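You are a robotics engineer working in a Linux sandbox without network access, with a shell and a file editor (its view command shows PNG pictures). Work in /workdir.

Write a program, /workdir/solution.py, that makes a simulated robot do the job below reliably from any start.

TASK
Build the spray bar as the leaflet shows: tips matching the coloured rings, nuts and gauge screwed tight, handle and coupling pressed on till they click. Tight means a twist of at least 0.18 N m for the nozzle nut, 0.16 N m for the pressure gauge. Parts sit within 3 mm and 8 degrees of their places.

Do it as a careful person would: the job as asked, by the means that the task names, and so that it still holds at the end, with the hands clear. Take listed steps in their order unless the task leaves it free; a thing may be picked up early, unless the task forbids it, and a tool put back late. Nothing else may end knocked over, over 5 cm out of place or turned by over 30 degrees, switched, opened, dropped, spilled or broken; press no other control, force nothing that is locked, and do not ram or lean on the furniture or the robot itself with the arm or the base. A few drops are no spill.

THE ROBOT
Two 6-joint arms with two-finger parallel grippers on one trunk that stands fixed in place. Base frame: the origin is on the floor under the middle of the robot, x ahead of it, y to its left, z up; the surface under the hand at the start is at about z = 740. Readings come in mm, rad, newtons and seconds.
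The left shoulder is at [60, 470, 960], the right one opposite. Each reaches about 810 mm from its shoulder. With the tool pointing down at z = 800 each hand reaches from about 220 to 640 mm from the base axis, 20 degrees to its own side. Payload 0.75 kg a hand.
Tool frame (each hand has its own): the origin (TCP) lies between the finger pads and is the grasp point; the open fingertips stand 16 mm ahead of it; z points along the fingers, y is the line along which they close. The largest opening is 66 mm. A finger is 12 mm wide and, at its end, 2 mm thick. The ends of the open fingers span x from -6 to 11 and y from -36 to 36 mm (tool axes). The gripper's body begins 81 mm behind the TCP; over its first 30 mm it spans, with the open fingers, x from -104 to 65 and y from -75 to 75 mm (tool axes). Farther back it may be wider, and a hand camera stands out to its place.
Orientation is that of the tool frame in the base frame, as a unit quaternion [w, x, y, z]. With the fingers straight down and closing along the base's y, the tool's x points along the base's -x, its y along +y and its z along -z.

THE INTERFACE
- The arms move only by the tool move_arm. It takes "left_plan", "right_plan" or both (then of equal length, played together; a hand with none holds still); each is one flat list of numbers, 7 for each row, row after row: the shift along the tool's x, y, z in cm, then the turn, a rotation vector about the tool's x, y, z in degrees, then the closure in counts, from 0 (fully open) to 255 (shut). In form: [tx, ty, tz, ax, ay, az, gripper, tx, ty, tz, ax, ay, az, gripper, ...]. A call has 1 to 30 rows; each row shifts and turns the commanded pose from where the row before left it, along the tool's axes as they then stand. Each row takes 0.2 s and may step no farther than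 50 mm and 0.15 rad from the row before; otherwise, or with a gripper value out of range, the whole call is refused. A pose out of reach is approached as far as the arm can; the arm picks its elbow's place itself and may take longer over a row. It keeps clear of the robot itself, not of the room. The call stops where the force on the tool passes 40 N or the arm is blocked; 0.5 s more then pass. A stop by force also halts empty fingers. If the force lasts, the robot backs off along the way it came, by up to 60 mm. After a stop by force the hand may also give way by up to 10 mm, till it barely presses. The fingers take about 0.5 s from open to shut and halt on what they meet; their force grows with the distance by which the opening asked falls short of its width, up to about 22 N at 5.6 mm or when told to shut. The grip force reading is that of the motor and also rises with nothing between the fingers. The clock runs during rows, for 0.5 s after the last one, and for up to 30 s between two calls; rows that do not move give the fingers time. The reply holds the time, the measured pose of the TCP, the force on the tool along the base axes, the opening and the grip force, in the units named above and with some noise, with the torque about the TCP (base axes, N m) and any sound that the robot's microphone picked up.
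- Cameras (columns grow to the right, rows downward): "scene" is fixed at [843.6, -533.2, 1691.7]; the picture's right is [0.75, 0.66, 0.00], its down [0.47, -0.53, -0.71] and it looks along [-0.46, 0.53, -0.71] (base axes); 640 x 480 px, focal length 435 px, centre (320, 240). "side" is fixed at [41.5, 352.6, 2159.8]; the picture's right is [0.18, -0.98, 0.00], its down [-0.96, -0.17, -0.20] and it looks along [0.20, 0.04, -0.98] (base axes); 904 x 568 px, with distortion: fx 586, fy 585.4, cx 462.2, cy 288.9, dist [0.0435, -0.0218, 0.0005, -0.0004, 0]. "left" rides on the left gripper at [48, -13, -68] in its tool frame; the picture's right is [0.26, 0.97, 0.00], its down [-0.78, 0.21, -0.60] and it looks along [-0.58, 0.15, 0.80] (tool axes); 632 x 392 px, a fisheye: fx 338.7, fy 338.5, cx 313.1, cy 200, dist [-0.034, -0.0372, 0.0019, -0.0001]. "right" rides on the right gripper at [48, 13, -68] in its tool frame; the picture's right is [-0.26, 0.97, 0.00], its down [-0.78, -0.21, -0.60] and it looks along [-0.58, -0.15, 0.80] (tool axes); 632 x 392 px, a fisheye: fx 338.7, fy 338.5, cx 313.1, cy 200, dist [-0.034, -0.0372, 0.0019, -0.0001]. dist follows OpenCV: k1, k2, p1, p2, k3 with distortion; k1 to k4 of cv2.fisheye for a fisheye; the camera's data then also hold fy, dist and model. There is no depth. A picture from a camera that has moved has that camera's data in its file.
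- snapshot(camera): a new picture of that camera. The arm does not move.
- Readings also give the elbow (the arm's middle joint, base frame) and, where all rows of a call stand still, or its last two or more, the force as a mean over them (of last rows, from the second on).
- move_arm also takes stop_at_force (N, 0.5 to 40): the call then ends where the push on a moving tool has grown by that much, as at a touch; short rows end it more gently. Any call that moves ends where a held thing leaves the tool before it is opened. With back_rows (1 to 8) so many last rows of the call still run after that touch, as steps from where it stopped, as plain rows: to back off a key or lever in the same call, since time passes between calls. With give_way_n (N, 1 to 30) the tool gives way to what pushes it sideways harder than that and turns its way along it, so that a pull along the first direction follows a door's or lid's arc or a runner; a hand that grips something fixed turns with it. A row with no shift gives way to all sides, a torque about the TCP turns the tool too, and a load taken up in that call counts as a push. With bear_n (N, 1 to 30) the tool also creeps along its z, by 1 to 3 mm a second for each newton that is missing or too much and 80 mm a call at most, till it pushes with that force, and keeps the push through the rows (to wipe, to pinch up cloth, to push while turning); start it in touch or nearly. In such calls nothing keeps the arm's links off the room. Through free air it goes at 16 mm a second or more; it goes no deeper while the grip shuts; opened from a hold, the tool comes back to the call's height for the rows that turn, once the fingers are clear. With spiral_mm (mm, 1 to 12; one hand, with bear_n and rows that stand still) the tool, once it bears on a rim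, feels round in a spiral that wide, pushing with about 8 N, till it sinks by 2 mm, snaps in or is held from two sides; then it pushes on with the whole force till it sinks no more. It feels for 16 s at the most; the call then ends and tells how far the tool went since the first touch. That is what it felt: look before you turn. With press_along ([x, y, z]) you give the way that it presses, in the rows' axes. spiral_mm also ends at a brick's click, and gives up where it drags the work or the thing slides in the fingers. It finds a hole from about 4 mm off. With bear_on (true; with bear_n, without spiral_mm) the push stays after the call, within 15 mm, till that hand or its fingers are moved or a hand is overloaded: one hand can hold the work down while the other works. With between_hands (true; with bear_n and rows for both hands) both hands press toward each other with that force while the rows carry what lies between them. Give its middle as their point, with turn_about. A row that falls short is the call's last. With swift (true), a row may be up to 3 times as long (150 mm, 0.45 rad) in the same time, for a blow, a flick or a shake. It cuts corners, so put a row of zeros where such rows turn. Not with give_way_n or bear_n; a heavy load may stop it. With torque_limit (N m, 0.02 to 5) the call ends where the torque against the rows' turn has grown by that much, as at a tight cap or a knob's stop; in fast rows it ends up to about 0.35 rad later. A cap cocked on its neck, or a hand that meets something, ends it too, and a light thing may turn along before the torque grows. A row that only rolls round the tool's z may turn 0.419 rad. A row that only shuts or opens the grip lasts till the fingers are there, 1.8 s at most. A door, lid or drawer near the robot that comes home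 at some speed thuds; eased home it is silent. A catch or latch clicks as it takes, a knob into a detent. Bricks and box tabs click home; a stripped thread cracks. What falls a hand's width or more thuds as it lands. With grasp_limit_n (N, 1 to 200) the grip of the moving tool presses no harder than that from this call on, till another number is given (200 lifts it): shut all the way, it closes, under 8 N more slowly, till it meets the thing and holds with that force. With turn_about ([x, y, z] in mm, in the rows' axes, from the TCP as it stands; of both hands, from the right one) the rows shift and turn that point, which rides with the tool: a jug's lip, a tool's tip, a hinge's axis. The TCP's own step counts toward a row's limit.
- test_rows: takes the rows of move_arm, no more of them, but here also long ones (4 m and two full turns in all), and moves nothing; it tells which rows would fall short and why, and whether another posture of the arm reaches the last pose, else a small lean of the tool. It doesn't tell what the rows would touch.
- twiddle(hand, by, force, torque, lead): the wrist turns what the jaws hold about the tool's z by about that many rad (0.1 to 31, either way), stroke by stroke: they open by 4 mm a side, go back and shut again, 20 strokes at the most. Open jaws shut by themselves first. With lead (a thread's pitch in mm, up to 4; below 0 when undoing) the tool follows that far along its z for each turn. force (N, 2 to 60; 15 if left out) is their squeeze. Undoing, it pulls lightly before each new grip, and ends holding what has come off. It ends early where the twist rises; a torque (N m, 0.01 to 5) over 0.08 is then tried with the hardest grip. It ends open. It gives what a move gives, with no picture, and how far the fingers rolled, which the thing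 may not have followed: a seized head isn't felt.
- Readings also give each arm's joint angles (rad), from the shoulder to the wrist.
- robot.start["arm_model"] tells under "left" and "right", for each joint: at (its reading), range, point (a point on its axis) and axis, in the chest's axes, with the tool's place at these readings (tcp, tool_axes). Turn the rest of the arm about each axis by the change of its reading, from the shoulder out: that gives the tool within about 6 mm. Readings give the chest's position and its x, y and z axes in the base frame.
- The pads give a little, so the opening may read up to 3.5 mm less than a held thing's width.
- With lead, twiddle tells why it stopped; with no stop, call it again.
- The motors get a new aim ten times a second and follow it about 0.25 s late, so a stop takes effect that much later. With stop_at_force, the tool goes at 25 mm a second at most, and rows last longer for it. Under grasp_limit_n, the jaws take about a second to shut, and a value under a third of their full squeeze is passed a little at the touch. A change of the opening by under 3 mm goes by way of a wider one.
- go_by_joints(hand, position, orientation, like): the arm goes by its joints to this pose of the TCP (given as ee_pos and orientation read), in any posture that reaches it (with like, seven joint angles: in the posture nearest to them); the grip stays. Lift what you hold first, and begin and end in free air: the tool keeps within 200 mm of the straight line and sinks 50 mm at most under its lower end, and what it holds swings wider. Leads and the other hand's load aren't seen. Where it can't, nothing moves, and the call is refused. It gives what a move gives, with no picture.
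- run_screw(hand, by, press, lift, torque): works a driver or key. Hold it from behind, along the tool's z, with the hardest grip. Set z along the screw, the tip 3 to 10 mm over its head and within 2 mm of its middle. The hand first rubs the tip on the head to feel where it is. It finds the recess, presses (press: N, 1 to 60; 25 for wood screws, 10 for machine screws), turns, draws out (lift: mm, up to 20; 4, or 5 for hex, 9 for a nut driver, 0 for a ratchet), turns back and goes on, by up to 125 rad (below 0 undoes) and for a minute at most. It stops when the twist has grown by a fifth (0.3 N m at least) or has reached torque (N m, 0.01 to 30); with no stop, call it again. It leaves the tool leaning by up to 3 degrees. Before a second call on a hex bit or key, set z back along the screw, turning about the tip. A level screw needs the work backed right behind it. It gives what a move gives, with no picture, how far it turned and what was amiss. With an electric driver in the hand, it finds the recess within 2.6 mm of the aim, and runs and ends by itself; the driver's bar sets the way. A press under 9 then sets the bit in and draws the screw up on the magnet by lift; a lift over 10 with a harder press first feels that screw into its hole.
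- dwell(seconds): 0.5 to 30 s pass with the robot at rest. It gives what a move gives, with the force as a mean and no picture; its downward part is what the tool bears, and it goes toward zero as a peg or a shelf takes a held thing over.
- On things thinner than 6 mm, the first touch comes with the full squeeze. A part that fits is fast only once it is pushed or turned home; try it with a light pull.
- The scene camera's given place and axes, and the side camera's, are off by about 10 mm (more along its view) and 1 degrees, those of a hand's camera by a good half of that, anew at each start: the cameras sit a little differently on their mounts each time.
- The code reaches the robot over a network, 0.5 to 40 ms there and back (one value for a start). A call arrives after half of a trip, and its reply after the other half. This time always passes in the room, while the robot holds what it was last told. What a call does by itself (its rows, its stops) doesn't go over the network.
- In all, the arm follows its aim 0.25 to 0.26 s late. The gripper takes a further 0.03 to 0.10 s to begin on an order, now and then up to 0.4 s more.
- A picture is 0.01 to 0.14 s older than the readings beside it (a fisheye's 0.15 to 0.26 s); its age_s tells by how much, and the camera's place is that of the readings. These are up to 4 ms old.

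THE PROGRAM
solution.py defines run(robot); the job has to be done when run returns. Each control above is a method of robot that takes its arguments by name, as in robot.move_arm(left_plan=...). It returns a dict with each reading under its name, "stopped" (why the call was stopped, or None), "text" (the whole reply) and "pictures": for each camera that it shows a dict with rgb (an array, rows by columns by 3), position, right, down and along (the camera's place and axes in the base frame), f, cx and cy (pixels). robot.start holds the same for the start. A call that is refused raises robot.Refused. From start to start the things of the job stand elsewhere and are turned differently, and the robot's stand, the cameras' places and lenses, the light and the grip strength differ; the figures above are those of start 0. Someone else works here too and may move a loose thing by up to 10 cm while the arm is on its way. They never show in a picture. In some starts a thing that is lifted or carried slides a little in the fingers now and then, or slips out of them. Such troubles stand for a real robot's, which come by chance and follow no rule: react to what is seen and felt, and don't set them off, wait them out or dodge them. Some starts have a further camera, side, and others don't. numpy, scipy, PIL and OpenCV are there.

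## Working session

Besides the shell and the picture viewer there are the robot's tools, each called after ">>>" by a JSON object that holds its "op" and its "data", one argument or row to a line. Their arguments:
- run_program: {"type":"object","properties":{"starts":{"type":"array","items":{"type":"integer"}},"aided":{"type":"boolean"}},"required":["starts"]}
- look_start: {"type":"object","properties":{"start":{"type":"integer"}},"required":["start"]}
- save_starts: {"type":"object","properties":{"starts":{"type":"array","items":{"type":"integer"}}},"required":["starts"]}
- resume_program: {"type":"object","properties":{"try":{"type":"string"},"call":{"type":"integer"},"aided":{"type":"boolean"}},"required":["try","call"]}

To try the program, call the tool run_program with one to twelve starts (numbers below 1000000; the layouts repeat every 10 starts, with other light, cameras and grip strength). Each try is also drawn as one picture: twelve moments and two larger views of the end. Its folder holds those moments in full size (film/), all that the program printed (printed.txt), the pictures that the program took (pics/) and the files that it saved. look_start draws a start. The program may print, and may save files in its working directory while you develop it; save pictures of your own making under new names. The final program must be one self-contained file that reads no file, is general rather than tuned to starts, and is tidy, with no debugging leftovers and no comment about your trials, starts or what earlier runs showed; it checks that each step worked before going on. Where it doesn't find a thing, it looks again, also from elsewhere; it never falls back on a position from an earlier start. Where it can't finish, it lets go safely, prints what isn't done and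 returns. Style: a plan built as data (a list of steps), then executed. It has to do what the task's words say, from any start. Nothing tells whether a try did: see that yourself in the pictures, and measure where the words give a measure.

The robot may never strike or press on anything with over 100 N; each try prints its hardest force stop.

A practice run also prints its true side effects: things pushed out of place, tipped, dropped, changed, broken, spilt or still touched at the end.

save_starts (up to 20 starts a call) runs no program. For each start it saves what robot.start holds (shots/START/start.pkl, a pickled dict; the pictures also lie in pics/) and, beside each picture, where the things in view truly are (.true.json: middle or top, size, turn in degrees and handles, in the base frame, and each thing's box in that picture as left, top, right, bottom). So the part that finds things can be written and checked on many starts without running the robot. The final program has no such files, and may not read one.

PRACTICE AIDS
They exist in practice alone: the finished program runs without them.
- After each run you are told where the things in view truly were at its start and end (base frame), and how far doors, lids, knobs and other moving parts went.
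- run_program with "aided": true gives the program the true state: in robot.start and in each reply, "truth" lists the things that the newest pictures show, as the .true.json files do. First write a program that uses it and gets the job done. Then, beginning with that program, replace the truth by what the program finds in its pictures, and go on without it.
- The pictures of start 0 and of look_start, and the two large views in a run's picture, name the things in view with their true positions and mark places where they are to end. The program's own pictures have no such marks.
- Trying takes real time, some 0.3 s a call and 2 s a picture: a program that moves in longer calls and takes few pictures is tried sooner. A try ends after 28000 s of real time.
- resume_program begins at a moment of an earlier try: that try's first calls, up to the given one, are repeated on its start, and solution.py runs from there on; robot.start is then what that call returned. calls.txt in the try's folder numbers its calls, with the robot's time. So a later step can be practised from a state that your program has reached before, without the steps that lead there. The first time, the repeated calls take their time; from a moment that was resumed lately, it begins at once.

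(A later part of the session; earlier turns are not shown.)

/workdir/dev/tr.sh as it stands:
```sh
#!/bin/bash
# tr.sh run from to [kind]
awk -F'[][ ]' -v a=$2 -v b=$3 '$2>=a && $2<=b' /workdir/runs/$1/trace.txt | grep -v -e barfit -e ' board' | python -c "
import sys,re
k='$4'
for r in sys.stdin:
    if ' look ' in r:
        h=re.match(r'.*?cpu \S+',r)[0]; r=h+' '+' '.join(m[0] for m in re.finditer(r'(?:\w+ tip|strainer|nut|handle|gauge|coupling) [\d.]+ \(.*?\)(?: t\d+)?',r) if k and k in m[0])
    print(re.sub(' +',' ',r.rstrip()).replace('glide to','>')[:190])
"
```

```bash
cd /workdir; python dev/sum.py 032_start61 032_start47
```

```text
== 032_start61

0 0s find the bar and read its rings:
13 22s lay out the parts: g g g g g g make_room ('red tip', '(96.0 91.6 7.4)')
23 50s strainer 1: R(-82,92)0.7 g g15 c18.6 c18.3 g ok 0.76 t1.3
50 96s strainer 2: L(-123,447)4.0 g g c18.6 c18.3 g g R(-214,65)0.0 g g c18.6 c18.3 g ok 0.68 t1.2
91 161s strainer 3: L(-121,544)4.4 g g c18.0 c17.7 g g R(-178,85)0.4 g g c18.3 c18.0 g ok 0.71 t0.9
133 227s strainer 4: L(-178,355)2.4 g g25 c18.6 c18.0 g25 ok 0.74 t0.7
154 263s strainer 5: L(76,297)0.8 g16 c18.3 c17.7 g15 ok 0.73 t0.9
175 292s tip 1: R(-128,-12)0.4 g g c12.2 c11.6 g ok 0.74 t0.9
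195 322s tip 2: R(-97,50)0.1 g g c12.5 c11.9 g ok 0.59 t0.3
219 357s tip 3: R(-202,-105)0.4 g c12.2 c11.9 g ok 0.74 t0.3
238 384s tip 4: R(-167,-266)1.6 g20 c12.2 c11.9 g20 ok 0.56 t1.9
257 413s tip 5: R(97,93)inf make_room ('red tip', '(96.8 92.6 7.1)') slide_bar g g c40.0 L(97,93)10.3 g45 c12.2 c11.6 g45 ok 0.76 t0.4
287 465s nut 1: R(-163,180)1.4 g g20 c30.4 c29.9 g20 ok 0.72 t0.4
309 500s T 1: g c29.9 c29.6 c29.9 ok 0.55 t0.6
336 555s nut 2: L(-88,388)4.0 g g c30.7 c30.2 g g R(-215,66)0.0 g g c30.2 c29.9 g ok 0.69 t0.4
376 620s T 2: g c29.3 c29.9 c29.9 ok 0.53 t0.6
403 677s nut 3: L(3,463)4.7 g g40 c30.4 c30.2 g40 g41 g48 g50 g54 g54 g56 !!the nut does not find its way in[476] g55 L(-103,424)4.7 g40 c30.2 c29.9 g40 g40 g48 g48 g50 g52 g55 g55 !!the nut does not find its way in[565] g55 L(-104,425)4.8 g40 c30.2 c29.9 g40 g40 g42 g55 g55 g55 g55 g55 !!the nut does not find its way in[646] g55 L(-104,425)4.7 g40 c30.4 c29.9 g40 g41 g48 g48 g55 g56 ok 0.75 t0.5
706 1124s T 3: g g15 c29.9 c29.6 c29.3 c29.6 c29.9 c29.9 ok 0.43 t0.4
749 1215s nut 4: L(174,342)2.7 g g31 c29.9 c29.6 g30 g30 g31 g38 g44 ok 0.69 t1.0
806 1298s T 4: g g30 c29.6 c29.9 c29.6 c29.9 c29.3 c29.9 c29.3 ok 0.50 t0.2
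853 1391s nut 5: L(155,264)3.2 g g30 c29.9 c29.6 g30 g30 g31 g38 ok 0.66 t0.7
896 1454s T 5: g20 c29.9 c29.9 c29.9 c29.3 c29.3 c29.6 c29.6 ok 0.45 t0.3
943 1547s put the gauge in its port: R(69,-397)0.0 g g c49.6 c49.0 !!the gauge slipped out of the fingers[954] g g14 g g g g g g g g14 g g g g g g g18 g g g g14 !!no gauge is to be seen[993] g18 g g g g13 g g13 g g g19 g g g g g20 g14 g g g g13 g !!no gauge is to be seen[1031] g g g g g g g g g20 g g g g g g g g17 g g g16 !!no gauge is to be seen[1069] g g g g g g g g g g g g g g18 g g g g13 g14 !!no gauge is to be seen[1105] g g g g g g17 g14 g g g g g14 g g g g g g g !!no gauge is to be seen[1141] g16 g g g g g g14 g13 g g15 g g g g14 g19 g g !!no gauge is to be seen[1175] g13 g g g g g g g14 g18 g g g g g14 g g14 g g g16 g !!no gauge is to be seen[1212] END g
== 032_start47

0 0s find the bar and read its rings:
13 23s lay out the parts: g g g g g g g g
27 62s strainer 1: R(-135,23)0.0 g g c18.2 c17.5 g ok 0.68 t0.8
48 98s strainer 2: L(-186,326)4.0 g g c18.4 c17.9 g R(-178,99)0.0 g g c18.6 c18.2 g ok 0.69 t0.6
88 161s strainer 3: L(103,287)3.2 g g28 c18.2 c17.7 g30 ok 0.69 t2.0
109 197s strainer 4: L(-165,382)1.1 g20 c18.4 c17.7 g20 ok 0.65 t1.4
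129 228s strainer 5: L(-113,280)0.3 g c17.7 c17.2 g ok 0.67 t0.9
149 258s tip 1: R(-100,-359)0.0 g g c12.2 c11.5 g ok 0.83 t0.8
170 289s tip 2: R(-158,-376)0.0 g c12.2 c11.5 g ok 0.79 t0.2
189 317s tip 3: R(84,-153)0.1 g c12.2 c11.5 g ok 0.73 t1.3
208 347s tip 4: L(-139,215)1.5 g g20 c12.2 c11.3 g20 ok 0.54 t3.5
228 379s tip 5: R(113,-12)2.4 g g25 g25 c12.2 c11.5 g25 ok 0.72 t0.5
250 414s nut 1: R(-195,255)3.4 g30 c29.9 c29.4 g30 g30 g32 g33 ok 0.67 t0.4
290 471s T 1: g c29.7 c29.7 c29.4 ok 0.56 t0.3
318 527s nut 2: L(-83,388)4.0 g g c30.6 c29.9 g g R(-180,59)0.0 g g c30.4 c29.7 g ok 0.67 t0.6
359 594s T 2: g c29.2 c29.9 c29.2 ok 0.61 t0.3
385 648s nut 3: L(-52,443)3.4 g g29 c29.9 c29.2 g30 g30 ok 0.65 t1.4
414 694s T 3: g g c29.2 c29.7 c29.9 ok 0.61 t0.2
443 755s nut 4: L(83,370)1.1 g g21 c30.4 c29.7 g20 g21 g23 g28 ok 0.73 t0.4
489 823s T 4: g g25 c29.2 c29.2 c29.2 c29.2 c29.2 c29.2 c29.2 ok 0.57 t0.3
536 916s nut 5: L(278,335)6.3 g g45 c30.4 c29.7 g40 g41 ok 0.74 t0.2
563 958s T 5: g c29.2 c29.7 c29.9 ok 0.56 t0.2
591 1014s put the gauge in its port: R(151,-314)0.0 g g c49.0 c48.3 g ok 0.67 t1.4
611 1043s tighten the gauge: g c48.5 c48.5 c48.5 c48.5 ok 0.65 t0.1
660 1136s press the coupling on: R(89,-101)4.1 g c28.8 c28.1 g L(-214,120)0.0 g g c29.0 c28.3 g ok 0.63 t0.5
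699 1198s press the handle on: R(90,-233)4.0 g g c51.3 c50.8 g L(-179,101)0.0 g g c15.6 c15.2 g ok 0.56 t0.2 END g
```

```bash
cd /workdir; ls runs | tail -8; bash dev/tr.sh 032_start47 228 292
```

```text
028_start51
028_start64
029_start51
030_start51
031_start1
031_start11
032_start47
032_start61
[228 379s] look left bar (-0.7 -0.4 0.1) 0.10 cpu 0.1
[228 379s] mounted yellow tip (0.0 69.4 88.1) 0.54/58 (-0.3 69.3 87.5) tilt 3.5
[228 379s] STEP put the matching tip in nozzle 5
[228 379s] route red tip (113.4 -11.8 7.1) right cost 2.4 goals 1 cpu 0.2
[229 385s] go left (-140.4 517.4 243.2) lean 2 miss (-0.2 -0.6 -0.5) q [-0.15 1.63 1.88 -0. 1.32 -0.14]
[230 388s] go right (78.5 -28.6 107.9) lean 25 miss (-5.8 -5.2 -6.2) q [ 0.67 0.67 1.07 -0.13 0.75 0.23]
[231 388s] look right bar (0.6 0.9 0.1) 0.49 cpu 0.3
[232 390s] go right (95.4 -47.2 107.9) lean 25 miss (2.7 3.5 5.1) q [ 0.53 0.61 0.93 0.28 0.87 -0.75]
[233 390s] look right bar (0.1 -0.1 0.6) 0.17 cpu 0.2
[234 392s] > (113.8 -11.0 63.9) miss (1.6 0.5 0.9) Fz 0.8 w 26.7
[235 393s] > (113.8 -11.0 43.9) miss (-2.1 -1.2 -4.7) Fz -6.1 w 26.7
[236 395s] > (113.8 -11.0 24.9) miss (1.5 1.5 5.3) Fz 1.9 w 26.7
[237 396s] > (113.8 -11.0 13.9) miss (0.7 0.2 0.1) Fz 3.0 w 26.7
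[238 398s] closed 12.2 9.6 (114.9 -10.5 14.4)
[239 399s] closed 11.5 31.6 (115.2 -9.9 14.3)
[240 400s] > (115.2 -9.9 54.3) miss (-0.0 -0.1 -2.2) Fz -7.2 w 11.5
[241 403s] go right (-1.5 138.8 135.4) lean 25 miss (-0.9 -1.5 -4.3) q [ 0.89 0.42 0.49 0.08 1.06 -0.24]
[242 403s] load (7.7 -0.3 21.1) change (-1.2 -0.3 -0.4) (0.1 0.7 -0.2) wide 0.65/44
[242 403s] look right bar (-0.5 -0.3 0.1) -0.11 cpu 0.1
[243 405s] > (-0.3 140.3 134.9) miss (0.7 -0.1 2.8) Fz -1.3 w 11.5
[244 406s] > (0.1 140.8 115.9) miss (1.7 0.5 3.7) Fz 0.4 w 11.5
[245 408s] > (0.4 141.2 104.8) miss (-0.4 0.3 0.0) Fz -0.5 w 11.3
[246 409s] > (0.6 141.5 94.3) miss (-0.4 0.7 1.3) Fz -0.1 w 11.3
[249 414s] > (0.7 142.5 141.3) miss (-0.3 0.7 1.6) Fz -5.7 w 27.4
[250 414s] look right bar (0.3 0.2 -0.4) 0.10 cpu 0.1
[250 414s] mounted red tip (0.6 139.9 88.1) 0.72/52 (1.1 140.0 88.0) tilt 0.5
[250 414s] STEP put a nut on nozzle 1
[250 414s] route nut (-195.3 254.9 12.4) right cost 3.4 goals 1 cpu 1.4
[251 418s] go right (-191.9 210.0 101.1) lean 30 miss (-1.5 -0.1 -3.9) q [ 1.16 0.54 0.88 0.33 0.78 -0.73]
[252 418s] look right bar (-0.1 -0.5 0.2) 0.04 cpu 0.4
[253 420s] > (-195.3 256.5 63.6) miss (0.8 0.7 3.2) Fz 1.0 w 45.3
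[254 421s] > (-195.3 256.5 43.6) miss (-0.1 -1.6 -3.9) Fz -6.0 w 45.3
[255 422s] > (-195.3 256.5 24.6) miss (1.6 2.4 4.2) Fz 2.5 w 45.3
[256 424s] > (-195.3 256.5 13.6) miss (-0.1 -0.2 -0.4) Fz 2.7 w 45.3
[257 425s] closed 29.9 8.4 (-195.6 256.4 13.2)
[258 427s] closed 29.4 30.6 (-195.7 256.5 13.2)
[259 428s] > (-195.7 256.5 53.2) miss (0.6 -0.5 -2.6) Fz -7.1 w 29.4
[260 432s] go right (-0.6 -141.9 148.8) lean 30 miss (-2.6 0.6 -6.9) q [ 0.42 1.09 1.69 0.55 0.61 -1.1 ]
[261 432s] load (6.3 -0.1 14.6) change (0.6 -0.1 -0.2) (0.0 0.1 -0.0) wide 0.60/52
[261 432s] look right bar (-0.0 -0.1 0.2) -0.02 cpu 0.2
[262 433s] > (1.0 -137.4 126.6) miss (0.1 -0.5 2.2) Fz -2.8 w 29.4
[263 435s] > (1.6 -137.1 107.5) miss (2.4 1.6 4.2) Fz 1.6 w 29.4
[264 436s] > (1.9 -136.9 96.4) miss (-0.3 0.2 -1.1) Fz 1.9 w 29.4
[265 438s] > (2.2 -136.7 85.8) miss (0.7 0.3 4.1) Fz 8.0 w 29.4
[266 439s] > (2.9 -136.4 133.0) miss (-1.2 0.1 -3.6) Fz -7.1 w 29.4
[267 441s] go right (-0.5 -141.3 148.9) lean 30 miss (1.3 0.9 1.3) q [ 0.42 1.1 1.67 0.52 0.61 -1.06]
[268 441s] load (6.4 0.0 14.6) change (0.1 0.1 0.1) (-0.1 2.0 0.3) wide 0.57/53
[268 441s] look right bar (0.1 1.0 -0.2) 0.25 cpu 0.2
[269 443s] > (2.4 -136.4 126.3) miss (0.3 -0.7 -0.2) Fz -2.5 w 29.4
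[270 444s] > (3.0 -136.1 107.1) miss (2.0 1.7 3.9) Fz -0.8 w 29.4
[271 446s] > (3.3 -135.9 96.1) miss (-0.4 -0.3 -0.5) Fz 2.6 w 29.4
[272 447s] > (3.6 -135.7 85.5) miss (1.2 1.0 5.5) Fz 9.3 w 29.4
[273 449s] > (4.7 -134.7 134.1) miss (-1.3 0.0 -2.5) Fz -7.6 w 29.4
[274 451s] go right (-0.6 -141.8 148.9) lean 32 miss (-1.3 0.6 -0.9) q [ 0.41 1.11 1.7 0.59 0.58 -1.15]
[275 451s] load (6.6 0.1 14.4) change (0.1 0.1 -0.2) (-0.1 1.0 0.3) wide 0.59/53
[275 451s] look right bar (-0.1 -0.5 0.6) -0.07 cpu 0.2
[276 452s] > (2.4 -137.7 127.3) miss (-0.6 -1.0 -0.9) Fz -4.6 w 29.4
[277 454s] > (3.0 -137.3 108.2) miss (2.5 1.5 4.5) Fz 1.3 w 29.4
[278 455s] > (3.3 -137.1 97.1) miss (0.2 -0.1 0.1) Fz 1.2 w 29.4
[279 457s] > (3.6 -137.0 86.5) miss (0.4 0.3 4.6) Fz 9.6 w 29.4
[280 458s] > (4.0 -136.6 134.2) miss (-0.9 0.8 -2.1) Fz -7.1 w 29.4
[281 460s] go right (-0.6 -141.9 148.8) lean 33 miss (-1.5 -1.1 -2.4) q [ 0.41 1.11 1.72 0.63 0.56 -1.18]
[282 460s] load (6.6 0.1 14.3) change (0.1 0.0 -0.1) (0.2 0.6 -0.6) wide 0.61/53
[282 460s] look right bar (0.1 -0.6 0.5) -0.07 cpu 0.2
[283 462s] > (-0.4 -137.7 127.1) miss (-0.7 0.9 0.6) Fz -2.4 w 29.4
[284 463s] > (0.1 -137.4 108.0) miss (1.9 1.3 4.2) Fz 2.1 w 29.4
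[285 465s] > (0.4 -137.2 96.9) miss (1.0 -0.8 0.1) Fz 1.4 w 29.4
[286 466s] > (0.7 -137.0 86.3) miss (1.0 -0.4 0.6) Fz 1.7 w 29.4
[289 471s] > (1.7 -137.7 131.8) miss (1.0 -0.4 -2.6) Fz -6.8 w 45.3
[290 471s] look right bar (-0.3 -0.8 0.7) 0.02 cpu 0.1
[290 471s] mounted nut (-0.2 -139.7 85.0) 0.67/56 (0.1 -140.2 84.8) tilt 0.4
[290 471s] STEP tighten the nut on nozzle 1
[291 476s] go right (-3.2 -141.1 139.0) lean 0 miss (-1.2 -1.5 0.0) q [ 0.55 0.9 1.28 -0.01 1.17 -2.74]
[292 476s] look right bar (-0.3 -0.2 -0.1) 0.16 cpu 0.1
```

```bash
cd /workdir; cat src/m_job.py
```

```text
# ---------------------------------------------------------------- the job

@dataclass(eq=False)
class Seat:
    """A part's place on the bar, with the heights that its foot passes on the way in."""

    kind: Kind | None       # for a tip, known once the ring is read
    y: float
    clear: float            # above this it touches nothing
    mouth: float            # here the fit gets close
    rest: float             # here it stays when let go
    play: float             # how far off the axis it still goes in
    clicks: bool = False

    def frame(self, bar, height=None):
        return bar @ shift((0, self.y, self.kind.foot + (self.rest if height is None else height)))


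@dataclass
class Thread:
    sink: float             # how far the part goes down till it is tight
    free: float             # the angle that it turns before it can be tight
    torque: float           # what the wrist must read: the torque asked for, its own friction, and its noise
    squeeze: float          # the grip at which the fingers slip before the thread can strip


@dataclass
class Step:
    words: str
    action: Callable
    arguments: tuple = ()


class Job(Hands):
    PECKS = np.array([(0, 0, 0), (0, 0, 0), (1, 0, 0), (-1, 0, 0), (0, 1, 0), (0, -1, 0)])

    def __init__(self, robot):
        super().__init__(robot)
        self.empty_seats = []
        self.mounted = {}       # seat: the part's frame on the bar

    def survey(self, seats):
        """Finds the mat, the easel and the bar, and notes which tip the ring at each of the seats asks for."""
        self.get_bearings()
        if not self.search(lambda: all(self.bench.ring_tips()), 8):
            raise Trouble("the colours of the rings can't be made out")
        for seat, tip in zip(seats, self.bench.ring_tips()):
            seat.kind = tip

    def at_hand(self, kinds, belief):
        """Whether there is a part of these kinds for each seat that is still empty."""
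        return all(len(self.bench.parts(kind, belief)) >= sum(seat.kind is kind for seat in self.empty_seats)
                   for kind in kinds)

    def _mount(self, seat, frame):
        self.mounted[seat] = frame
        self.bench.built = sum([seat.kind.shape.turned(frame) for seat, frame in self.mounted.items()], BAR)
        self.empty_seats = [other for other in self.empty_seats if other is not seat]
        self.bench.wanted = [kind for kind in KINDS if any(other.kind is kind for other in self.empty_seats)]
        self.bench.loose = [part for part in self.bench.loose if part.kind in self.bench.wanted]

    # ------------------------------------------------------------ making room

    def lay_out(self, seats):
        """Finds the parts, and brings those forward that the growing spray bar would get in the way of."""
        bench = self.bench
        self.empty_seats = list(seats)
        self.search(lambda: self.at_hand(KINDS, 0.33), 12)
        for part in bench.parts(belief=0.25):
            last = max((i for i, seat in enumerate(seats) if seat.kind is part.kind), default=0)
            later = [(seat.kind.shape, seat.frame(bench.bar)) for seat in seats[:last]]
            if part in bench.loose and trouble_to_pick(self.arms, bench.bodies(part.place) + later, part) > 5:
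                now = trouble_to_pick(self.arms, bench.bodies(part.place), part)
                if now > 4 and self.make_room(part):
                    now = trouble_to_pick(self.arms, bench.bodies(part.place), part)
                if trouble_to_pick(self.arms, bench.bodies(part.place) + later, part) > max(5, now + 1):
                    self.set_aside(part)

    def set_aside(self, part):
        seat = next(seat for seat in self.empty_seats if seat.kind is part.kind)
        route = Route(self.arms, self.bench, [part], seat.frame(self.bench.bar), aside=True)
        if np.isfinite(route.cost):
            self.fetch(route)
            self.set_down(route.arm, self.hover_with_load(route.arm, route.goals)[1])

    def make_room(self, part):
        """Moves what keeps the hand from a part: a neighbour, or an end of the bar. Tells whether it moved anything."""
        bench, bodies = self.bench, self.bench.bodies(part.place)
        options = [(trouble_to_pick(self.arms, bodies, part) - 1, None, ())]
        for other in bench.parts():
            if 14 < flat_distance(other.place, part.place) < 170:
                rest = [body for body in bodies if body[1] is not other.frame]
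                bother = trouble_to_pick(self.arms, bench.bodies(other.place), other)
                options.append((trouble_to_pick(self.arms, rest, part) + bother / 4, self.set_aside, (other,)))
        for (y, pivot), way in itertools.product((FEET, FEET[::-1]), (45, -45)):
            motion = bench.bar @ turned_about(Y * pivot, spin(Z, way / (y - pivot))) @ inv(bench.bar)
            bar = motion @ bench.bar
            rest = [(shape, bar if shape is bench.built else frame) for shape, frame in bodies]
            others = Room([other.body for other in bench.parts()] + [(BOARD, np.eye(4))])
            if norm(apply(bar, Y * 30)[:2] - (0, 30)) < 35 and others.kept(bar[None], BAR.points, -9)[0] > 1:
                options.append((trouble_to_pick(self.arms, rest, part) + 1, self.slide_bar, (y, motion)))
        _, action, arguments = min(options, key=lambda option: option[0])
        if action:
            action(*arguments)
        return bool(action)

    def slide_bar(self, y, motion):
        """Takes the bar by its sides over one of its feet and slides it about the other one."""
        bench, width = self.bench, 39
        frames = bench.bar @ upright((0, y, 32), 90) @ pose(spin(Z, np.array([0, np.pi])))[:, None] \
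            @ pose(spin(Y, LEANS[np.abs(LEANS) < 0.4])) @ shift(-PAD)
        room = Room([body for body in bench.bodies() if body[0] is not bench.built])
        arm = min(self.arms, key=lambda arm: flat_distance(arm.model.shoulder, frames[0, 0, :3, 3]))
        best = cheapest(arm, frames, sum(hand_costs(arm, room, ends, width) for ends in (frames, motion @ frames)))
        if not best:
            raise Trouble("the bar is out of reach")
        tool = frames[best]
        self.travel(arm, raised(tool, 90), opening_for(width))
        self.come_down(arm, tool, 2.5)
        self.check(arm, arm.close())
        self.glide(arm, motion @ tool, pace=0.12, gain=0)
        self.check(arm, arm.release(opening_for(width)))
        bench.bar = levelled(arm.tool @ inv(tool) @ bench.bar)
        self.rise(arm, 90, rest=2)
        self.look(arm)

    # ------------------------------------------------------------ putting parts in

    def put_in(self, seat):
        """Brings a part to the seat, by way of the mat if it must change hands or be stood up, and puts it in."""
        bench, kind = self.bench, seat.kind
        self.search(lambda: self.at_hand([kind], 0.25), 3)
        for _ in range(5):
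            if not self.search(lambda: bench.parts(kind), 14):
                raise Trouble(f"no {kind.name} is to be seen")
            bar = bench.bar
            route = Route(self.arms, bench, bench.parts(kind), seat.frame(bar))
            if route.cost > 3 * RELAY and self.make_room(route.part):
                continue
            if np.isinf(route.cost):
                route.part.belief *= 0.6
                bench.suspect(route.part.place, 60)
                raise Trouble(f"the {kind.name} is out of reach")
            self.fetch(route)
            arm, height = route.arm, seat.clear - seat.rest + 18
            for peck in self.PECKS:
                goal, frame, seen = self.hover_with_load(arm, route.goals, route.seat[:3, 3], height)
                if not goal.seat:
                    self.set_down(arm, frame)
                    break
                if self.insert(arm, seat, inv(bar) @ shift(peck * seat.play) @ frame, seen):
                    return self.inspect(arm, seat)
                self.rise(arm, seat.clear - seat.mouth + 20)
            else:
                raise Trouble(f"the {kind.name} does not find its way in")
        raise Trouble(f"the {kind.name} does not get to its place")

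    def insert(self, arm, seat, posture, bar):
        """Lowers the load into its seat and lets go. Where it stands on the rim instead, keeps it and tells so."""
        load = arm.load
        below = [frame for other, frame in self.mounted.items() if other.y == seat.y]
        centre = (below[-1][:3, 3] - Y * seat.y) * (1, 1, 0) if seat.kind in TIPS else 0
        tool = pose(levelled(bar)[:3, :3] @ posture[:3, :3], apply(bar, posture[:3, 3] + centre)) @ inv(load.frame)
        foot, depth = apply(load.frame, -Z * seat.kind.foot), seat.mouth - 2 - seat.rest
        entry = raised(tool, depth)
        arm.heard = ""
        self.come_down(arm, entry, seat.play + 0.4, 5.5, foot)
        if self.sink(arm, entry, -3 if seat.clicks else -5, 2, foot) > 2.8:
            return False
        if seat.clicks:
            for push in (3, 9, 14, 19, 24):
                if "snap" not in arm.heard:
                    self.glide(arm, arm.above(entry, -depth - push, foot), pace=0.15, gain=0)
            if "snap" not in arm.heard:
                return False
        elif depth > 8:
            self.sink(arm, entry, 1.5 - depth, 3, foot)
        self.check(arm, arm.release(opening_for(load.width)))
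        return True

    def inspect(self, arm, seat):
        """Looks whether the part sits in its seat; if it doesn't seem to, once more from farther back."""
        bench, kind = self.bench, seat.kind
        for up, back in ((45, 0), (10, 35)):
            self.glide(arm, raised(arm.tool, up) @ shift(-Z * back), pace=0.4, rest=2)
            view, bar = self.look(arm, stock=bool(back))
            frame, others = seat.frame(bar), bench.fixtures()
            fit = locate(view, kind.shape, frame, trust((0.8, 0.8, 2), (3, 3, 3)), others)
            askew = find_perched(view, kind, bar, seat.y, {seat.mouth, seat.clear}, others)
            lies = abs(askew.frame[2, 2]) < 0.6 and askew.score > max(fit.score, 0.5)
            off = gap(fit.frame, frame)
            if fit.score > 0.35 and abs(off[2]) < 5.5 and norm(off[3:5]) < 0.2 and not lies:
                return self._mount(seat, seat.frame(np.eye(4)) @ shift(bar[:3, :3].T @ off[:3] * (0.7, 0.7, 0)))
        if askew.score > 0.45:
            bench.loose.append(Part(kind, askew.frame, 0.7))
        bench.suspect(frame[:3, 3], 70)
        raise Trouble(f"the {kind.name} does not sit in its place")

    # ------------------------------------------------------------ screwing

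    def tighten(self, seat, thread):
        """Turns a part stroke by stroke, pushing it onto its thread, till the wrist feels that it is tight."""
        bench, kind, grip = self.bench, seat.kind, seat.kind.grips[0]
        frame = seat.frame(bench.bar)
        arm, start, sweep = best_stroke(self.arms, Room(bench.bodies(), frame[:3, 3]), kind, frame)
        if not arm:
            raise Trouble(f"no hand can turn the {kind.name}")
        arm.intent = start
        self.travel(arm, raised(start, 45), opening_for(grip.width))
        axis = seat.frame(self.look(arm, stock=False)[1])[:3, 3]
        start = shift(axis - frame[:3, 3]) @ start
        plumb = start[2, 2] < -0.995

        def arc(first, last, push=0.0, lead=0.0):
            angles = np.linspace(first, last, 3 + int(abs(last - first) / 0.05))[1:]
            return arm.model.angles(np.array([raised(turned_about(axis, spin(Z, -angle)) @ start, -push - lead * angle)
                                              for angle in angles]))

        self.come_down(arm, start, 2.0)
        turned, twists, tight = 0.0, [0.0] * 5, False
        while not tight:
            if turned > 2 * thread.free + 6:
                raise Trouble(f"the {kind.name} does not get tight")
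            if turned:
                self.check(arm, arm.follow(arc(angle, 0), 2.8 if plumb else 1.2, swift=True))
            self.check(arm, arm.close(thread.squeeze))
            if not grip.holds(arm.opening):
                raise Trouble(f"the fingers did not close on the {kind.name} as they should")
            angle, push = 0.0, 3 - arm.miss(start)[2]
            while not tight and angle < sweep - 0.05:
                step = min(sweep - angle, max(thread.free - turned, (0.44 - max(twists[-1], 0)) / 1.6))
                self.check(arm, arm.follow(arc(angle, angle + step, push, 0.25), 1.6 if plumb else 1.0, gain=0,
                                           way=Arm.PUSHING if plumb else None, swift=True))
                angle, turned, twists = angle + step, turned + step, twists[1:] + [arm.twist]
                tight = twists[-1] > thread.torque or np.mean(twists) > thread.torque - 0.05
            self.check(arm, arm.release(opening_for(grip.width)))
        self.rise(arm, 45)
        self._mount(seat, seat.frame(np.eye(4), seat.rest - thread.sink))


def make_plan(job):
    """The leaflet's steps, in its order."""
    strainers = [Seat(STRAINER, y, 78, 78, 54, 1.3) for y in NOZZLES]
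    tips = [Seat(None, y, 86.7, 86.7, 80.7, 1.9) for y in NOZZLES]
    nuts = [Seat(NUT, y, 103.1, 80, 73, 1.5) for y in NOZZLES]
    gauge = Seat(GAUGE, PORT, 66, 66, 57, 1.9)
    coupling = Seat(COUPLING, INLET, 81, 81, 58, 1.7, clicks=True)
    handle = Seat(HANDLE, VALVE, 74, 74, 64.8, 1.3, clicks=True)
    plan = [Step("find the bar and read its rings", job.survey, (tips,)),
            Step("lay out the parts", job.lay_out, (strainers + tips + nuts + [gauge, coupling, handle],))]
    for name, seats in (("a strainer", strainers), ("the matching tip", tips)):
        plan += [Step(f"put {name} in nozzle {n}", job.put_in, (seat,)) for n, seat in enumerate(seats, 1)]
    for n, seat in enumerate(nuts, 1):
        plan += [Step(f"put a nut on nozzle {n}", job.put_in, (seat,)),
                 Step(f"tighten the nut on nozzle {n}", job.tighten, (seat, Thread(4, 11.4, 0.29, 200)))]
    return plan + [Step("put the gauge in its port", job.put_in, (gauge,)),
                   Step("tighten the gauge", job.tighten, (gauge, Thread(3, 12.8, 0.27, 17))),
                   Step("press the coupling on", job.put_in, (coupling,)),
                   Step("press the handle on", job.put_in, (handle,))]


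def carry_out(job, step, attempts=8):
    """Does a step, freeing the hands and beginning again after any trouble. Tells whether it is done."""
    for attempt in range(attempts):
        try:
            if attempt:
                job.free_hands()
            step.action(*step.arguments)
            return True
        except (Trouble, job.robot.Refused) as trouble:
            print(f"{step.words}: {trouble}")
    return False


def run(robot):
    job = Job(robot)
    plan = make_plan(job)
    while plan and carry_out(job, plan[0]):
        plan.pop(0)
    leave = Step("take the hands away", job.withdraw)
    if not carry_out(job, leave):
        plan.append(leave)
    print("not done: " + "; ".join(step.words for step in plan) if plan else "the spray bar is built")
```

```bash
cd /workdir; cat src/l_hands.py src/d_things.py
```

```text
# ---------------------------------------------------------------- what the hands can do

class Trouble(Exception):
    """Something did not go as it should."""


def upright(place, yaw=0.0, lean=0.0):
    """A tool that points down, turned and leaning by so many degrees."""
    return pose(spin(Z, np.radians(yaw)) @ spin(Y, -np.radians(lean)) @ DOWN, place)


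class Hands:
    """Looking, going places, taking parts and leaving them."""

    # x, y to the arm's own side, z, yaw to its own side, lean, opening: all well above the bench
    LOOKOUTS = [(240, 155, 1000, 0, -8, 52), (410, 185, 930, -90, 0, 36), (475, 175, 1010, -10, 12, 66),
                (300, 260, 940, 0, 0, 46), (400, 330, 960, -60, 0, 60), (330, 170, 930, -40, 0, 40)]

    def __init__(self, robot):
        self.robot = robot
        self.arms = [Arm(robot, "right"), Arm(robot, "left")]
        self.bench = Bench()
        self.dice = np.random.default_rng(0)

    @staticmethod
    def _side(arm):
        return np.sign(arm.chain.shoulder[1])

    def _home(self, arm):
        return upright((330, 430 * self._side(arm), 990))

    def calibrate(self, arm):
        """Learns how the camera sits and where the arm stands. Returns the views that show the board."""
        side, views = self._side(arm), []
        for x, y, z, yaw, lean, opening in self.LOOKOUTS:
            arm.open_to(opening)
            self.check(arm, arm.swing_to(upright((x, side * y - 45, z), side * yaw, lean)))
            views.append(arm.look())
            if len(views) >= 3:
                mount, score = find_mount(views, arm.given_mount())
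                arm.model = Calibration(arm.chain, mount)
                for view in views:
                    view.mask_fingers(mount)
                placed = [view for view in views if arm.model.place(view, BOARD + BAR)]
                if score > 0.4 and len(placed) >= 3:
                    return placed
        raise Trouble(f"the {arm.side} camera does not make out the mat")

    def get_bearings(self):
        views = []
        for arm in self.arms:
            views += self.calibrate(arm)
            if arm is not self.arms[-1]:
                self.check(arm, arm.swing_to(self._home(arm)))
                arm.parked = True
        self.bench.easel, self.bench.base = find_easel(views).frame, self.arms[0].model.base
        for view in views:
            self.bench.follow_bar(view, [])
            self.bench.take_stock(view, [])
            self.bench.read_rings(view, [])

    def look(self, arm, stock=True):
        """Takes a picture and learns from it. Returns the view and the bar's frame as it shows there."""
        bench, view = self.bench, arm.look()
        view.mask_fingers(arm.model.mount)
        arm.model.place(view, BOARD, bench.bodies()[1:] + arm.cargo)
        if arm.load:
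            self._study_load(arm, view)
        bar = bench.follow_bar(view, arm.cargo)
        if stock:
            bench.take_stock(view, arm.cargo)
        return view, bar

    @staticmethod
    def _study_load(arm, view):
        """Finds how the part sits in the fingers, where it may have slid or tipped."""
        (shape, frame), axes = arm.cargo[0], arm.tool[:3, :3]
        tilt = 0.5 + 1.5 * obliqueness(apply(inv(frame), view.eye))
        fit = fit_edges([(view, shape)], frame, trust((1.2, 0.3, 0.7), (0.7, tilt, 1.5), axes), (8, 6, 4, 3, 2, 1.5))
        play = (1.5, 3 * tilt ** 2, 3) if arm.load.grip.firm else 18
        slid = locate(view, shape, frame, trust((3, 0.3, 4), play, axes), count=3000, enough=1)
        fit = slid if slid.score > fit.score + 0.08 else fit
        if fit.score > 0.3:
            arm.load.frame = inv(arm.tool) @ fit.frame

    def search(self, found, views):
        """Looks from one new place after another till the test is met, so many times at most."""
        for _ in range(views):
            if found():
                break
            arm, tool = best_viewpoint(self.arms, self.bench, self.dice)
            self.travel(arm, tool, 66)
            self.bench.read_rings(self.look(arm)[0], [])
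        return found()

    def check(self, arm, stopped):
        """Makes sure that a move went through and that what was held is still held."""
        if arm.load and arm.opening < 0.5 * arm.load.width:
            name, arm.load = arm.load.kind.name, None
            self.bench.suspect(arm.tool[:3, 3], 90)
            raise Trouble(f"the {name} slipped out of the fingers")
        if stopped:
            raise Trouble(f"the {arm.side} arm was stopped: {stopped}")

    def glide(self, arm, goal, **options):
        self.check(arm, arm.glide(goal, **options))

    def travel(self, arm, goal, opening=None, rest=1):
        for other in self.arms:
            if other is not arm:
                self.park(other)
        arm.parked = False
        self._go(arm, goal, opening, rest)

    def park(self, arm):
        if not arm.parked:
            self._go(arm, arm.model.tool(arm.chain.inverse(self._home(arm))), None, 0)
            arm.parked = True

    def _go(self, arm, goal, opening, rest):
        if opening:
            arm.open_to(opening)
        cargo = apply(arm.load.frame, arm.load.kind.shape.points[::5]) if arm.load else np.zeros((0, 3))
        self.check(arm, arm.follow(way_to(arm, Room(self.bench.bodies()), goal, cargo), 1.5, rest, swift=True))

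    def rise(self, arm, height, rest=0):
        self.glide(arm, raised(arm.tool, height), pace=0.4, rest=rest)

    def come_down(self, arm, goal, tolerance, height=0, point=PAD):
        """Lowers the hand to a height over the goal, taking aim on the way; comes again while it lands too far off."""
        start, middle, end = (arm.above(goal, height + more, point) for more in (30, 11, 0))
        for _ in range(4):
            self.glide(arm, start, pace=0.6)
            self.glide(arm, middle, pace=0.2)
            self.glide(arm, end, pace=0.15, gain=0)
            if norm(arm.miss(end, point) * (1, 1, 0.8)) < tolerance:
                break

    def sink(self, arm, goal, height, spare, point=PAD):
        """Lowers the hand till it is near a height over the goal or bears on something. Returns the height left."""
        for extra in (0, 3, 6):
            self.glide(arm, arm.above(goal, height - extra, point), pace=0.12, gain=0)
            left = arm.miss(goal, point)[2] - height
            if left < spare or arm.bears:
                break
        return left

    def fetch(self, route):
        """Goes to the route's part, looks at it closely, and takes it."""
        arm, part, bench = route.arm, route.part, self.bench
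        tool, load = route.pick(part)
        for _ in range(3):
            arm.intent = tool
            back = -tool[:3, 2] if tool[2, 0] < 0 else Z        # so that the part stays in the camera's view
            hover = shift(back / max(back[2], 0.7) * (55 + max(30 - part.place[2], 0))) @ tool
            self.travel(arm, hover, opening_for(load.width))
            part.merit /= 2
            self.look(arm)
            choice = part in bench.parts(belief=0.22) and part.fresh and route.pick(part)
            if not choice:
                bench.suspect(part.place, 80)
                raise Trouble(f"the {part.kind.name} is not as it was seen before")
            change, (tool, load) = gap(choice[0], tool), choice
            if norm(change[:2]) < 20 and norm(change[3:]) < 0.45:
                break
        arm.open_to(opening_for(load.width))
        self.glide(arm, raised(tool, 50), pace=0.7)
        self.come_down(arm, tool, 2.2)
        for force in (8, 200):      # gently at first: a part that is caught by an edge would be shot away
            if norm(arm.miss(tool)) < 7:
                self.check(arm, arm.close(force))
            if not load.grip.holds(arm.opening):
                arm.release(opening_for(max(arm.opening, load.width)))
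                part.belief, part.merit = 0.6 * part.belief, 0.0
                raise Trouble(f"the fingers did not close on the {part.kind.name} as they should")
        bench.loose.remove(part)
        off = tool[:3, :3].T @ arm.miss(tool) * (1, 0, 1)
        arm.load = Load(load.kind, shift(-off) @ load.frame, load.grip)
        self.rise(arm, 40)

    def hover_with_load(self, arm, goals, seat_place=None, height=45):
        """Carries the load over the best of the goals, or else over a free spot, and looks.

        Returns the goal, the part's frame there, and the bar's frame.
        """
        for attempt in range(5):
            room = Room(self.bench.bodies(), seat_place)
            choice = best_put(arm, room, goals) or best_put(arm, room, resting_goals(self.arms, room, arm.load.kind))
            if not choice:
                break
            goal, frame = choice
            arm.intent = frame @ inv(arm.load.frame)
            hover = raised(arm.intent, height if goal.seat else 45)
            change = gap(hover, arm.tool)
            if attempt and norm(change[:2]) < 15 and norm(change[3:]) < 0.3:
                return goal, frame, bar
            self.travel(arm, hover, rest=2)
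            bar = self.look(arm, stock=not goal.seat)[1]
        raise Trouble(f"there is no way to put the {arm.load.kind.name} down as it is held")

    def set_down(self, arm, frame):
        """Lowers the load till it touches the mat, and lets go."""
        load = arm.load
        tool = frame @ inv(load.frame)
        self.glide(arm, arm.above(tool, 30), pace=0.6)
        self.glide(arm, arm.above(tool, 11), pace=0.3)
        if self.sink(arm, tool, -1, 2) > 7:
            raise Trouble(f"the {load.kind.name} does not get down to the mat")
        frame = arm.tool @ load.frame
        if frame[2, 2] > 0.9:
            frame = load.kind.resting(0, np.arctan2(frame[1, 0], frame[0, 0]), frame[:3, 3] * (1, 1, 0))
        self.bench.loose.append(Part(load.kind, frame, 0.7))
        self.check(arm, arm.release(opening_for(load.width)))
        self.rise(arm, 40)

    def free_hands(self):
        """Draws back from whatever was going on, and leaves a part that is still held on the mat."""
        for arm in self.arms:
            if arm.intent is not None and not arm.parked:
                arm.failures.append(arm.intent)
            if arm.model and not arm.parked and arm.tool[2, 3] < 140:
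                if not arm.load and arm.closure > 250 and arm.opening > 5:
                    arm.release(opening_for(arm.opening))
                self.rise(arm, 45)
            if arm.load:
                self.set_down(arm, self.hover_with_load(arm, [])[1])

    def withdraw(self):
        """Leaves both hands empty and well above the bench."""
        self.free_hands()
        if self.bench.easel is not None:
            for arm in self.arms:
                self.park(arm)
# ---------------------------------------------------------------- the fingers, the bar and its parts

FINGER_EDGES = (ridge((8.7, 0, 16), (-1.1, 0, 16), 2) + ridge((-1.5, 0.1, 15), (-21, 5.45, -39.4), 4)
                + ridge((8.9, 2.44, 15), (16.2, 18.56, -21.7), 3))
FINGER_MIDDLE = np.array([3.0, 4.0, -4.0])
FINGER_HULLS = [
    np.array([(8.7, 0, 16), (-1.1, 0, 16), (8.7, 2, 16), (-1.1, 2, 16), (-23, 6, -45), (-23, 16, -45),
              (17.5, 21.5, -28), (20, 6, -45)]),
    np.array([(x, y, z) for y in (12, 27) for x, z in ((20, -36), (25.3, -40), (27.3, -46.5), (25.3, -53))]
             + [(x, y, z) for y in (7, 26) for x, z in ((-25, -45), (-25, -90), (22, -90))]),
]

PAD = np.array([3.0, 0.0, 16.0])    # midway between the fingertips
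HAND = sum([block((x0 / 2 + x1 / 2, 0, z0 / 2 + z1 / 2), (x1 - x0, 2 * y, z1 - z0), edged=False)
            for x0, x1, y, z0, z1 in [(-20, 20, 76, -111, -73), (-33, 28, 40, -111, -77), (46, 64, 21, -96, -77),
                                      (-65, 28, 15, -135, -111), (20, 46, 14, -94, -85)]],
           block((-86, 0, -118), (43, 44, 24), spin(Y, 0.43), edged=False) + drum(32, -250, -135))

MAT_HEIGHT, TABLE = 748, -8
MAT = np.array([(-239.0, -424.8), (119.4, -424.8), (119.4, 474.2), (-239.0, 474.2)])
HOLDERS = ([(-115, 87 + 52 * i, 11, 12, 6.5) for i in range(5)]
           + [(-115, -35 - 52 * i, 10.3, 8, 5.8) for i in range(5)] + [(65, -325, 11, 14, 6.1)])
BOARD = sum([tube(radius, 0, top, bore).at(x, y) for x, y, radius, top, bore in HOLDERS]
            + [ridge((*a, 0), (*b, 0), 9) for a, b in zip(MAT, np.roll(MAT, 1, 0))], Shape())
LABEL = block((-228.5, 385, -1), (18, 166, 2), edged=False)
STAND = block((152, 0, 849), (40, 1200, 2), edged=False)     # in the base frame; the arms keep clear of it
SHIRTS = block((150, 650, 10), (330, 300, 40), edged=False) + block((430, 650, 50), (240, 340, 120), edged=False)

SHEET = pose(spin(Y, np.radians(30)), (0, 0, TABLE))
EASEL = (block(apply(SHEET, (1, 0, 148.5)), (2, 420, 297), SHEET[:3, :3], edged=False)
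         + block((222, 0, 120), (2, 420, 297), SHEET[:3, :3].T, edged=False)
         + sum([ridge(*apply(SHEET, ends), 8) for ends in
                ([(0, -210, 150), (0, -210, 0)], [(0, -210, 0), (0, 210, 0)], [(0, 210, 0), (0, 210, 150)])], Shape()))

NOZZLES = [-140, -70, 0, 70, 140]
BAR_TOP, RING_TOP, NOZZLE_TOP = 50, 52, 78
PORT, VALVE, INLET = -215, 213, 275
FEET = (-176, 236)
BAR = sum([(rim(17.5, RING_TOP) + rim(11, RING_TOP) + tube(11, RING_TOP, NOZZLE_TOP, 6.8)).at(0, y) for y in NOZZLES]
          + [tube(11, BAR_TOP, 66, 7).at(0, PORT),
             (drum(12, BAR_TOP, 62) + rim(12, BAR_TOP) + block((0, 0, 69), (6, 10, 10))).at(0, VALVE),
             (drum(8, 58, 74) + drum(8, 74, 81, 6.3) + rim(6.3, 81)).at(0, INLET),
             block((0, INLET, 54), (20, 20, 8), edged=False)]
          + [block((0, y, 7), (100, 28, 14), edged=False) for y in FEET],
          block((0, 28.5, 32), (39, 547, 36), edged=False))


def floor(points):
    """The height of the mat or the table under the points."""
    points = np.asarray(points)[..., :2]
    return np.where(np.all((points > MAT[0]) & (points < MAT[2]), -1), 0.0, TABLE)


def wing(side):
    corners = [(8.8, 0.3), (16, 0.5), (25.8, 8.3), (25.8, 21.6), (17.9, 21.6), (8.8, 15.5)]
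    return sum([ridge((x, side * a[0], a[1]), (x, side * b[0], b[1]))
                for x in (-3.1, 3.1) for a, b in zip(corners, corners[1:])]
               + [ridge((-3.1, side * y, z), (3.1, side * y, z)) for y, z in corners[2:5]],
               block((0, side * 21.8, 15), (6.2, 8, 13.3), edged=False)
               + block((0, side * 13.3, 8.5), (6.2, 9, 14.5), edged=False))


@dataclass(eq=False)
class Grip:
    width: float
    beyond: float           # how far the fingertips reach past the point that is gripped
    height: float = 0.0     # of that point in the part's frame
    rise: float = 0.0       # how much higher it lies for fingers at right angles to the axis
    turn: float = 0.0       # about the axis
    leans: tuple = (0, 180)     # the angles in degrees that the fingers may have to the axis
    firm: bool = True       # if not, the part may swing round in the fingers and is only carried so

    def holds(self, opening):
        return -4.5 < opening - self.width < 1.5


@dataclass(eq=False)
class Kind:
    """A kind of loose part. Its frame lies on its axis where it is gripped, so far above its foot."""

    name: str
    shape: Shape
    foot: float
    tone: object        # "white", "dark" or a hue in degrees
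    size: float         # the radius of the patch that has this tone
    rests: tuple        # the tilts in degrees at which it can lie, besides standing
    grips: tuple
    round: bool = True

    def __post_init__(self):
        self.base = norm(self.shape.edges[self.shape.edges[:, 2] < 0.1, :2], axis=1).max()
        self.shape = self.shape.at(0, 0, -self.foot)

    def resting(self, tilt, heading=0.0, place=(0, 0, 0)):
        """Its frames when it rests at a place with this tilt."""
        turn = spin(Y, np.radians(tilt))
        height = -np.min(self.shape.edges[:, :3] @ turn[2])
        return pose(spin(Z, heading) @ turn, place + Z * height)


STRAINER = Kind("strainer", drum(5.5, 0, 24) + rim(5.5, 0) + rim(9.6, 24) + tube(9.5, 24, 32.7, 6.2),
                28.4, "white", 9, (82, 180), (Grip(19, 3.5),))
TIPS = [Kind(colour + " tip", drum(4.6, 0, 6) + rim(4.6, 0) + rim(9.5, 6) + tube(9.5, 6, 8.7, 6.4)
             + drum(6.4, 8.7, 20) + drum(6.4, 20, 22.4, 5) + rim(5, 22.4), 7.4, hue, 9, (105, 180),
             (Grip(12.8, 3.5, 9.5, 2, leans=(0, 85)), Grip(19, 4.5, leans=(45, 180), firm=False)))
        for colour, hue in (("red", 3), ("yellow", 50), ("blue", 215))]
NUT = Kind("nut", rim(15.5, 0) + rim(12, 0) + tube(15.5, 0, 24, 6.8), 12, "dark", 15, (90, 180),
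           (Grip(31, 7), Grip(31, 6, 6)))
GAUGE = Kind("gauge", drum(5.1, 0, 24.8) + rim(5.1, 0) + drum(24.8, 24.8, 44.5) + rim(24.8, 24.8) + rim(23.7, 46.1),
             34, "white", 23, (52, 90, 180), (Grip(50, 9),))
COUPLING = Kind("coupling", drum(14.9, 0, 25) + rim(14.9, 0) + rim(9.5, 0) + rim(14.9, 25) + drum(13.9, 25, 35.6)
                + rim(13.9, 35.6) + rim(6.6, 40.7) + tube(6.6, 40.7, 58, 3.5), 19, 132, 15, (90,), (Grip(30, 6),))
HANDLE = Kind("handle", block((0, 0, 7.75), (15.8, 17.6, 15.5)) + wing(1) + wing(-1),
              9, 23, 11, (90, 180), (Grip(51.6, 3.5, 3), Grip(15.8, 5, turn=np.pi / 2)), round=False)
KINDS = [STRAINER, *TIPS, NUT, GAUGE, COUPLING, HANDLE]
```

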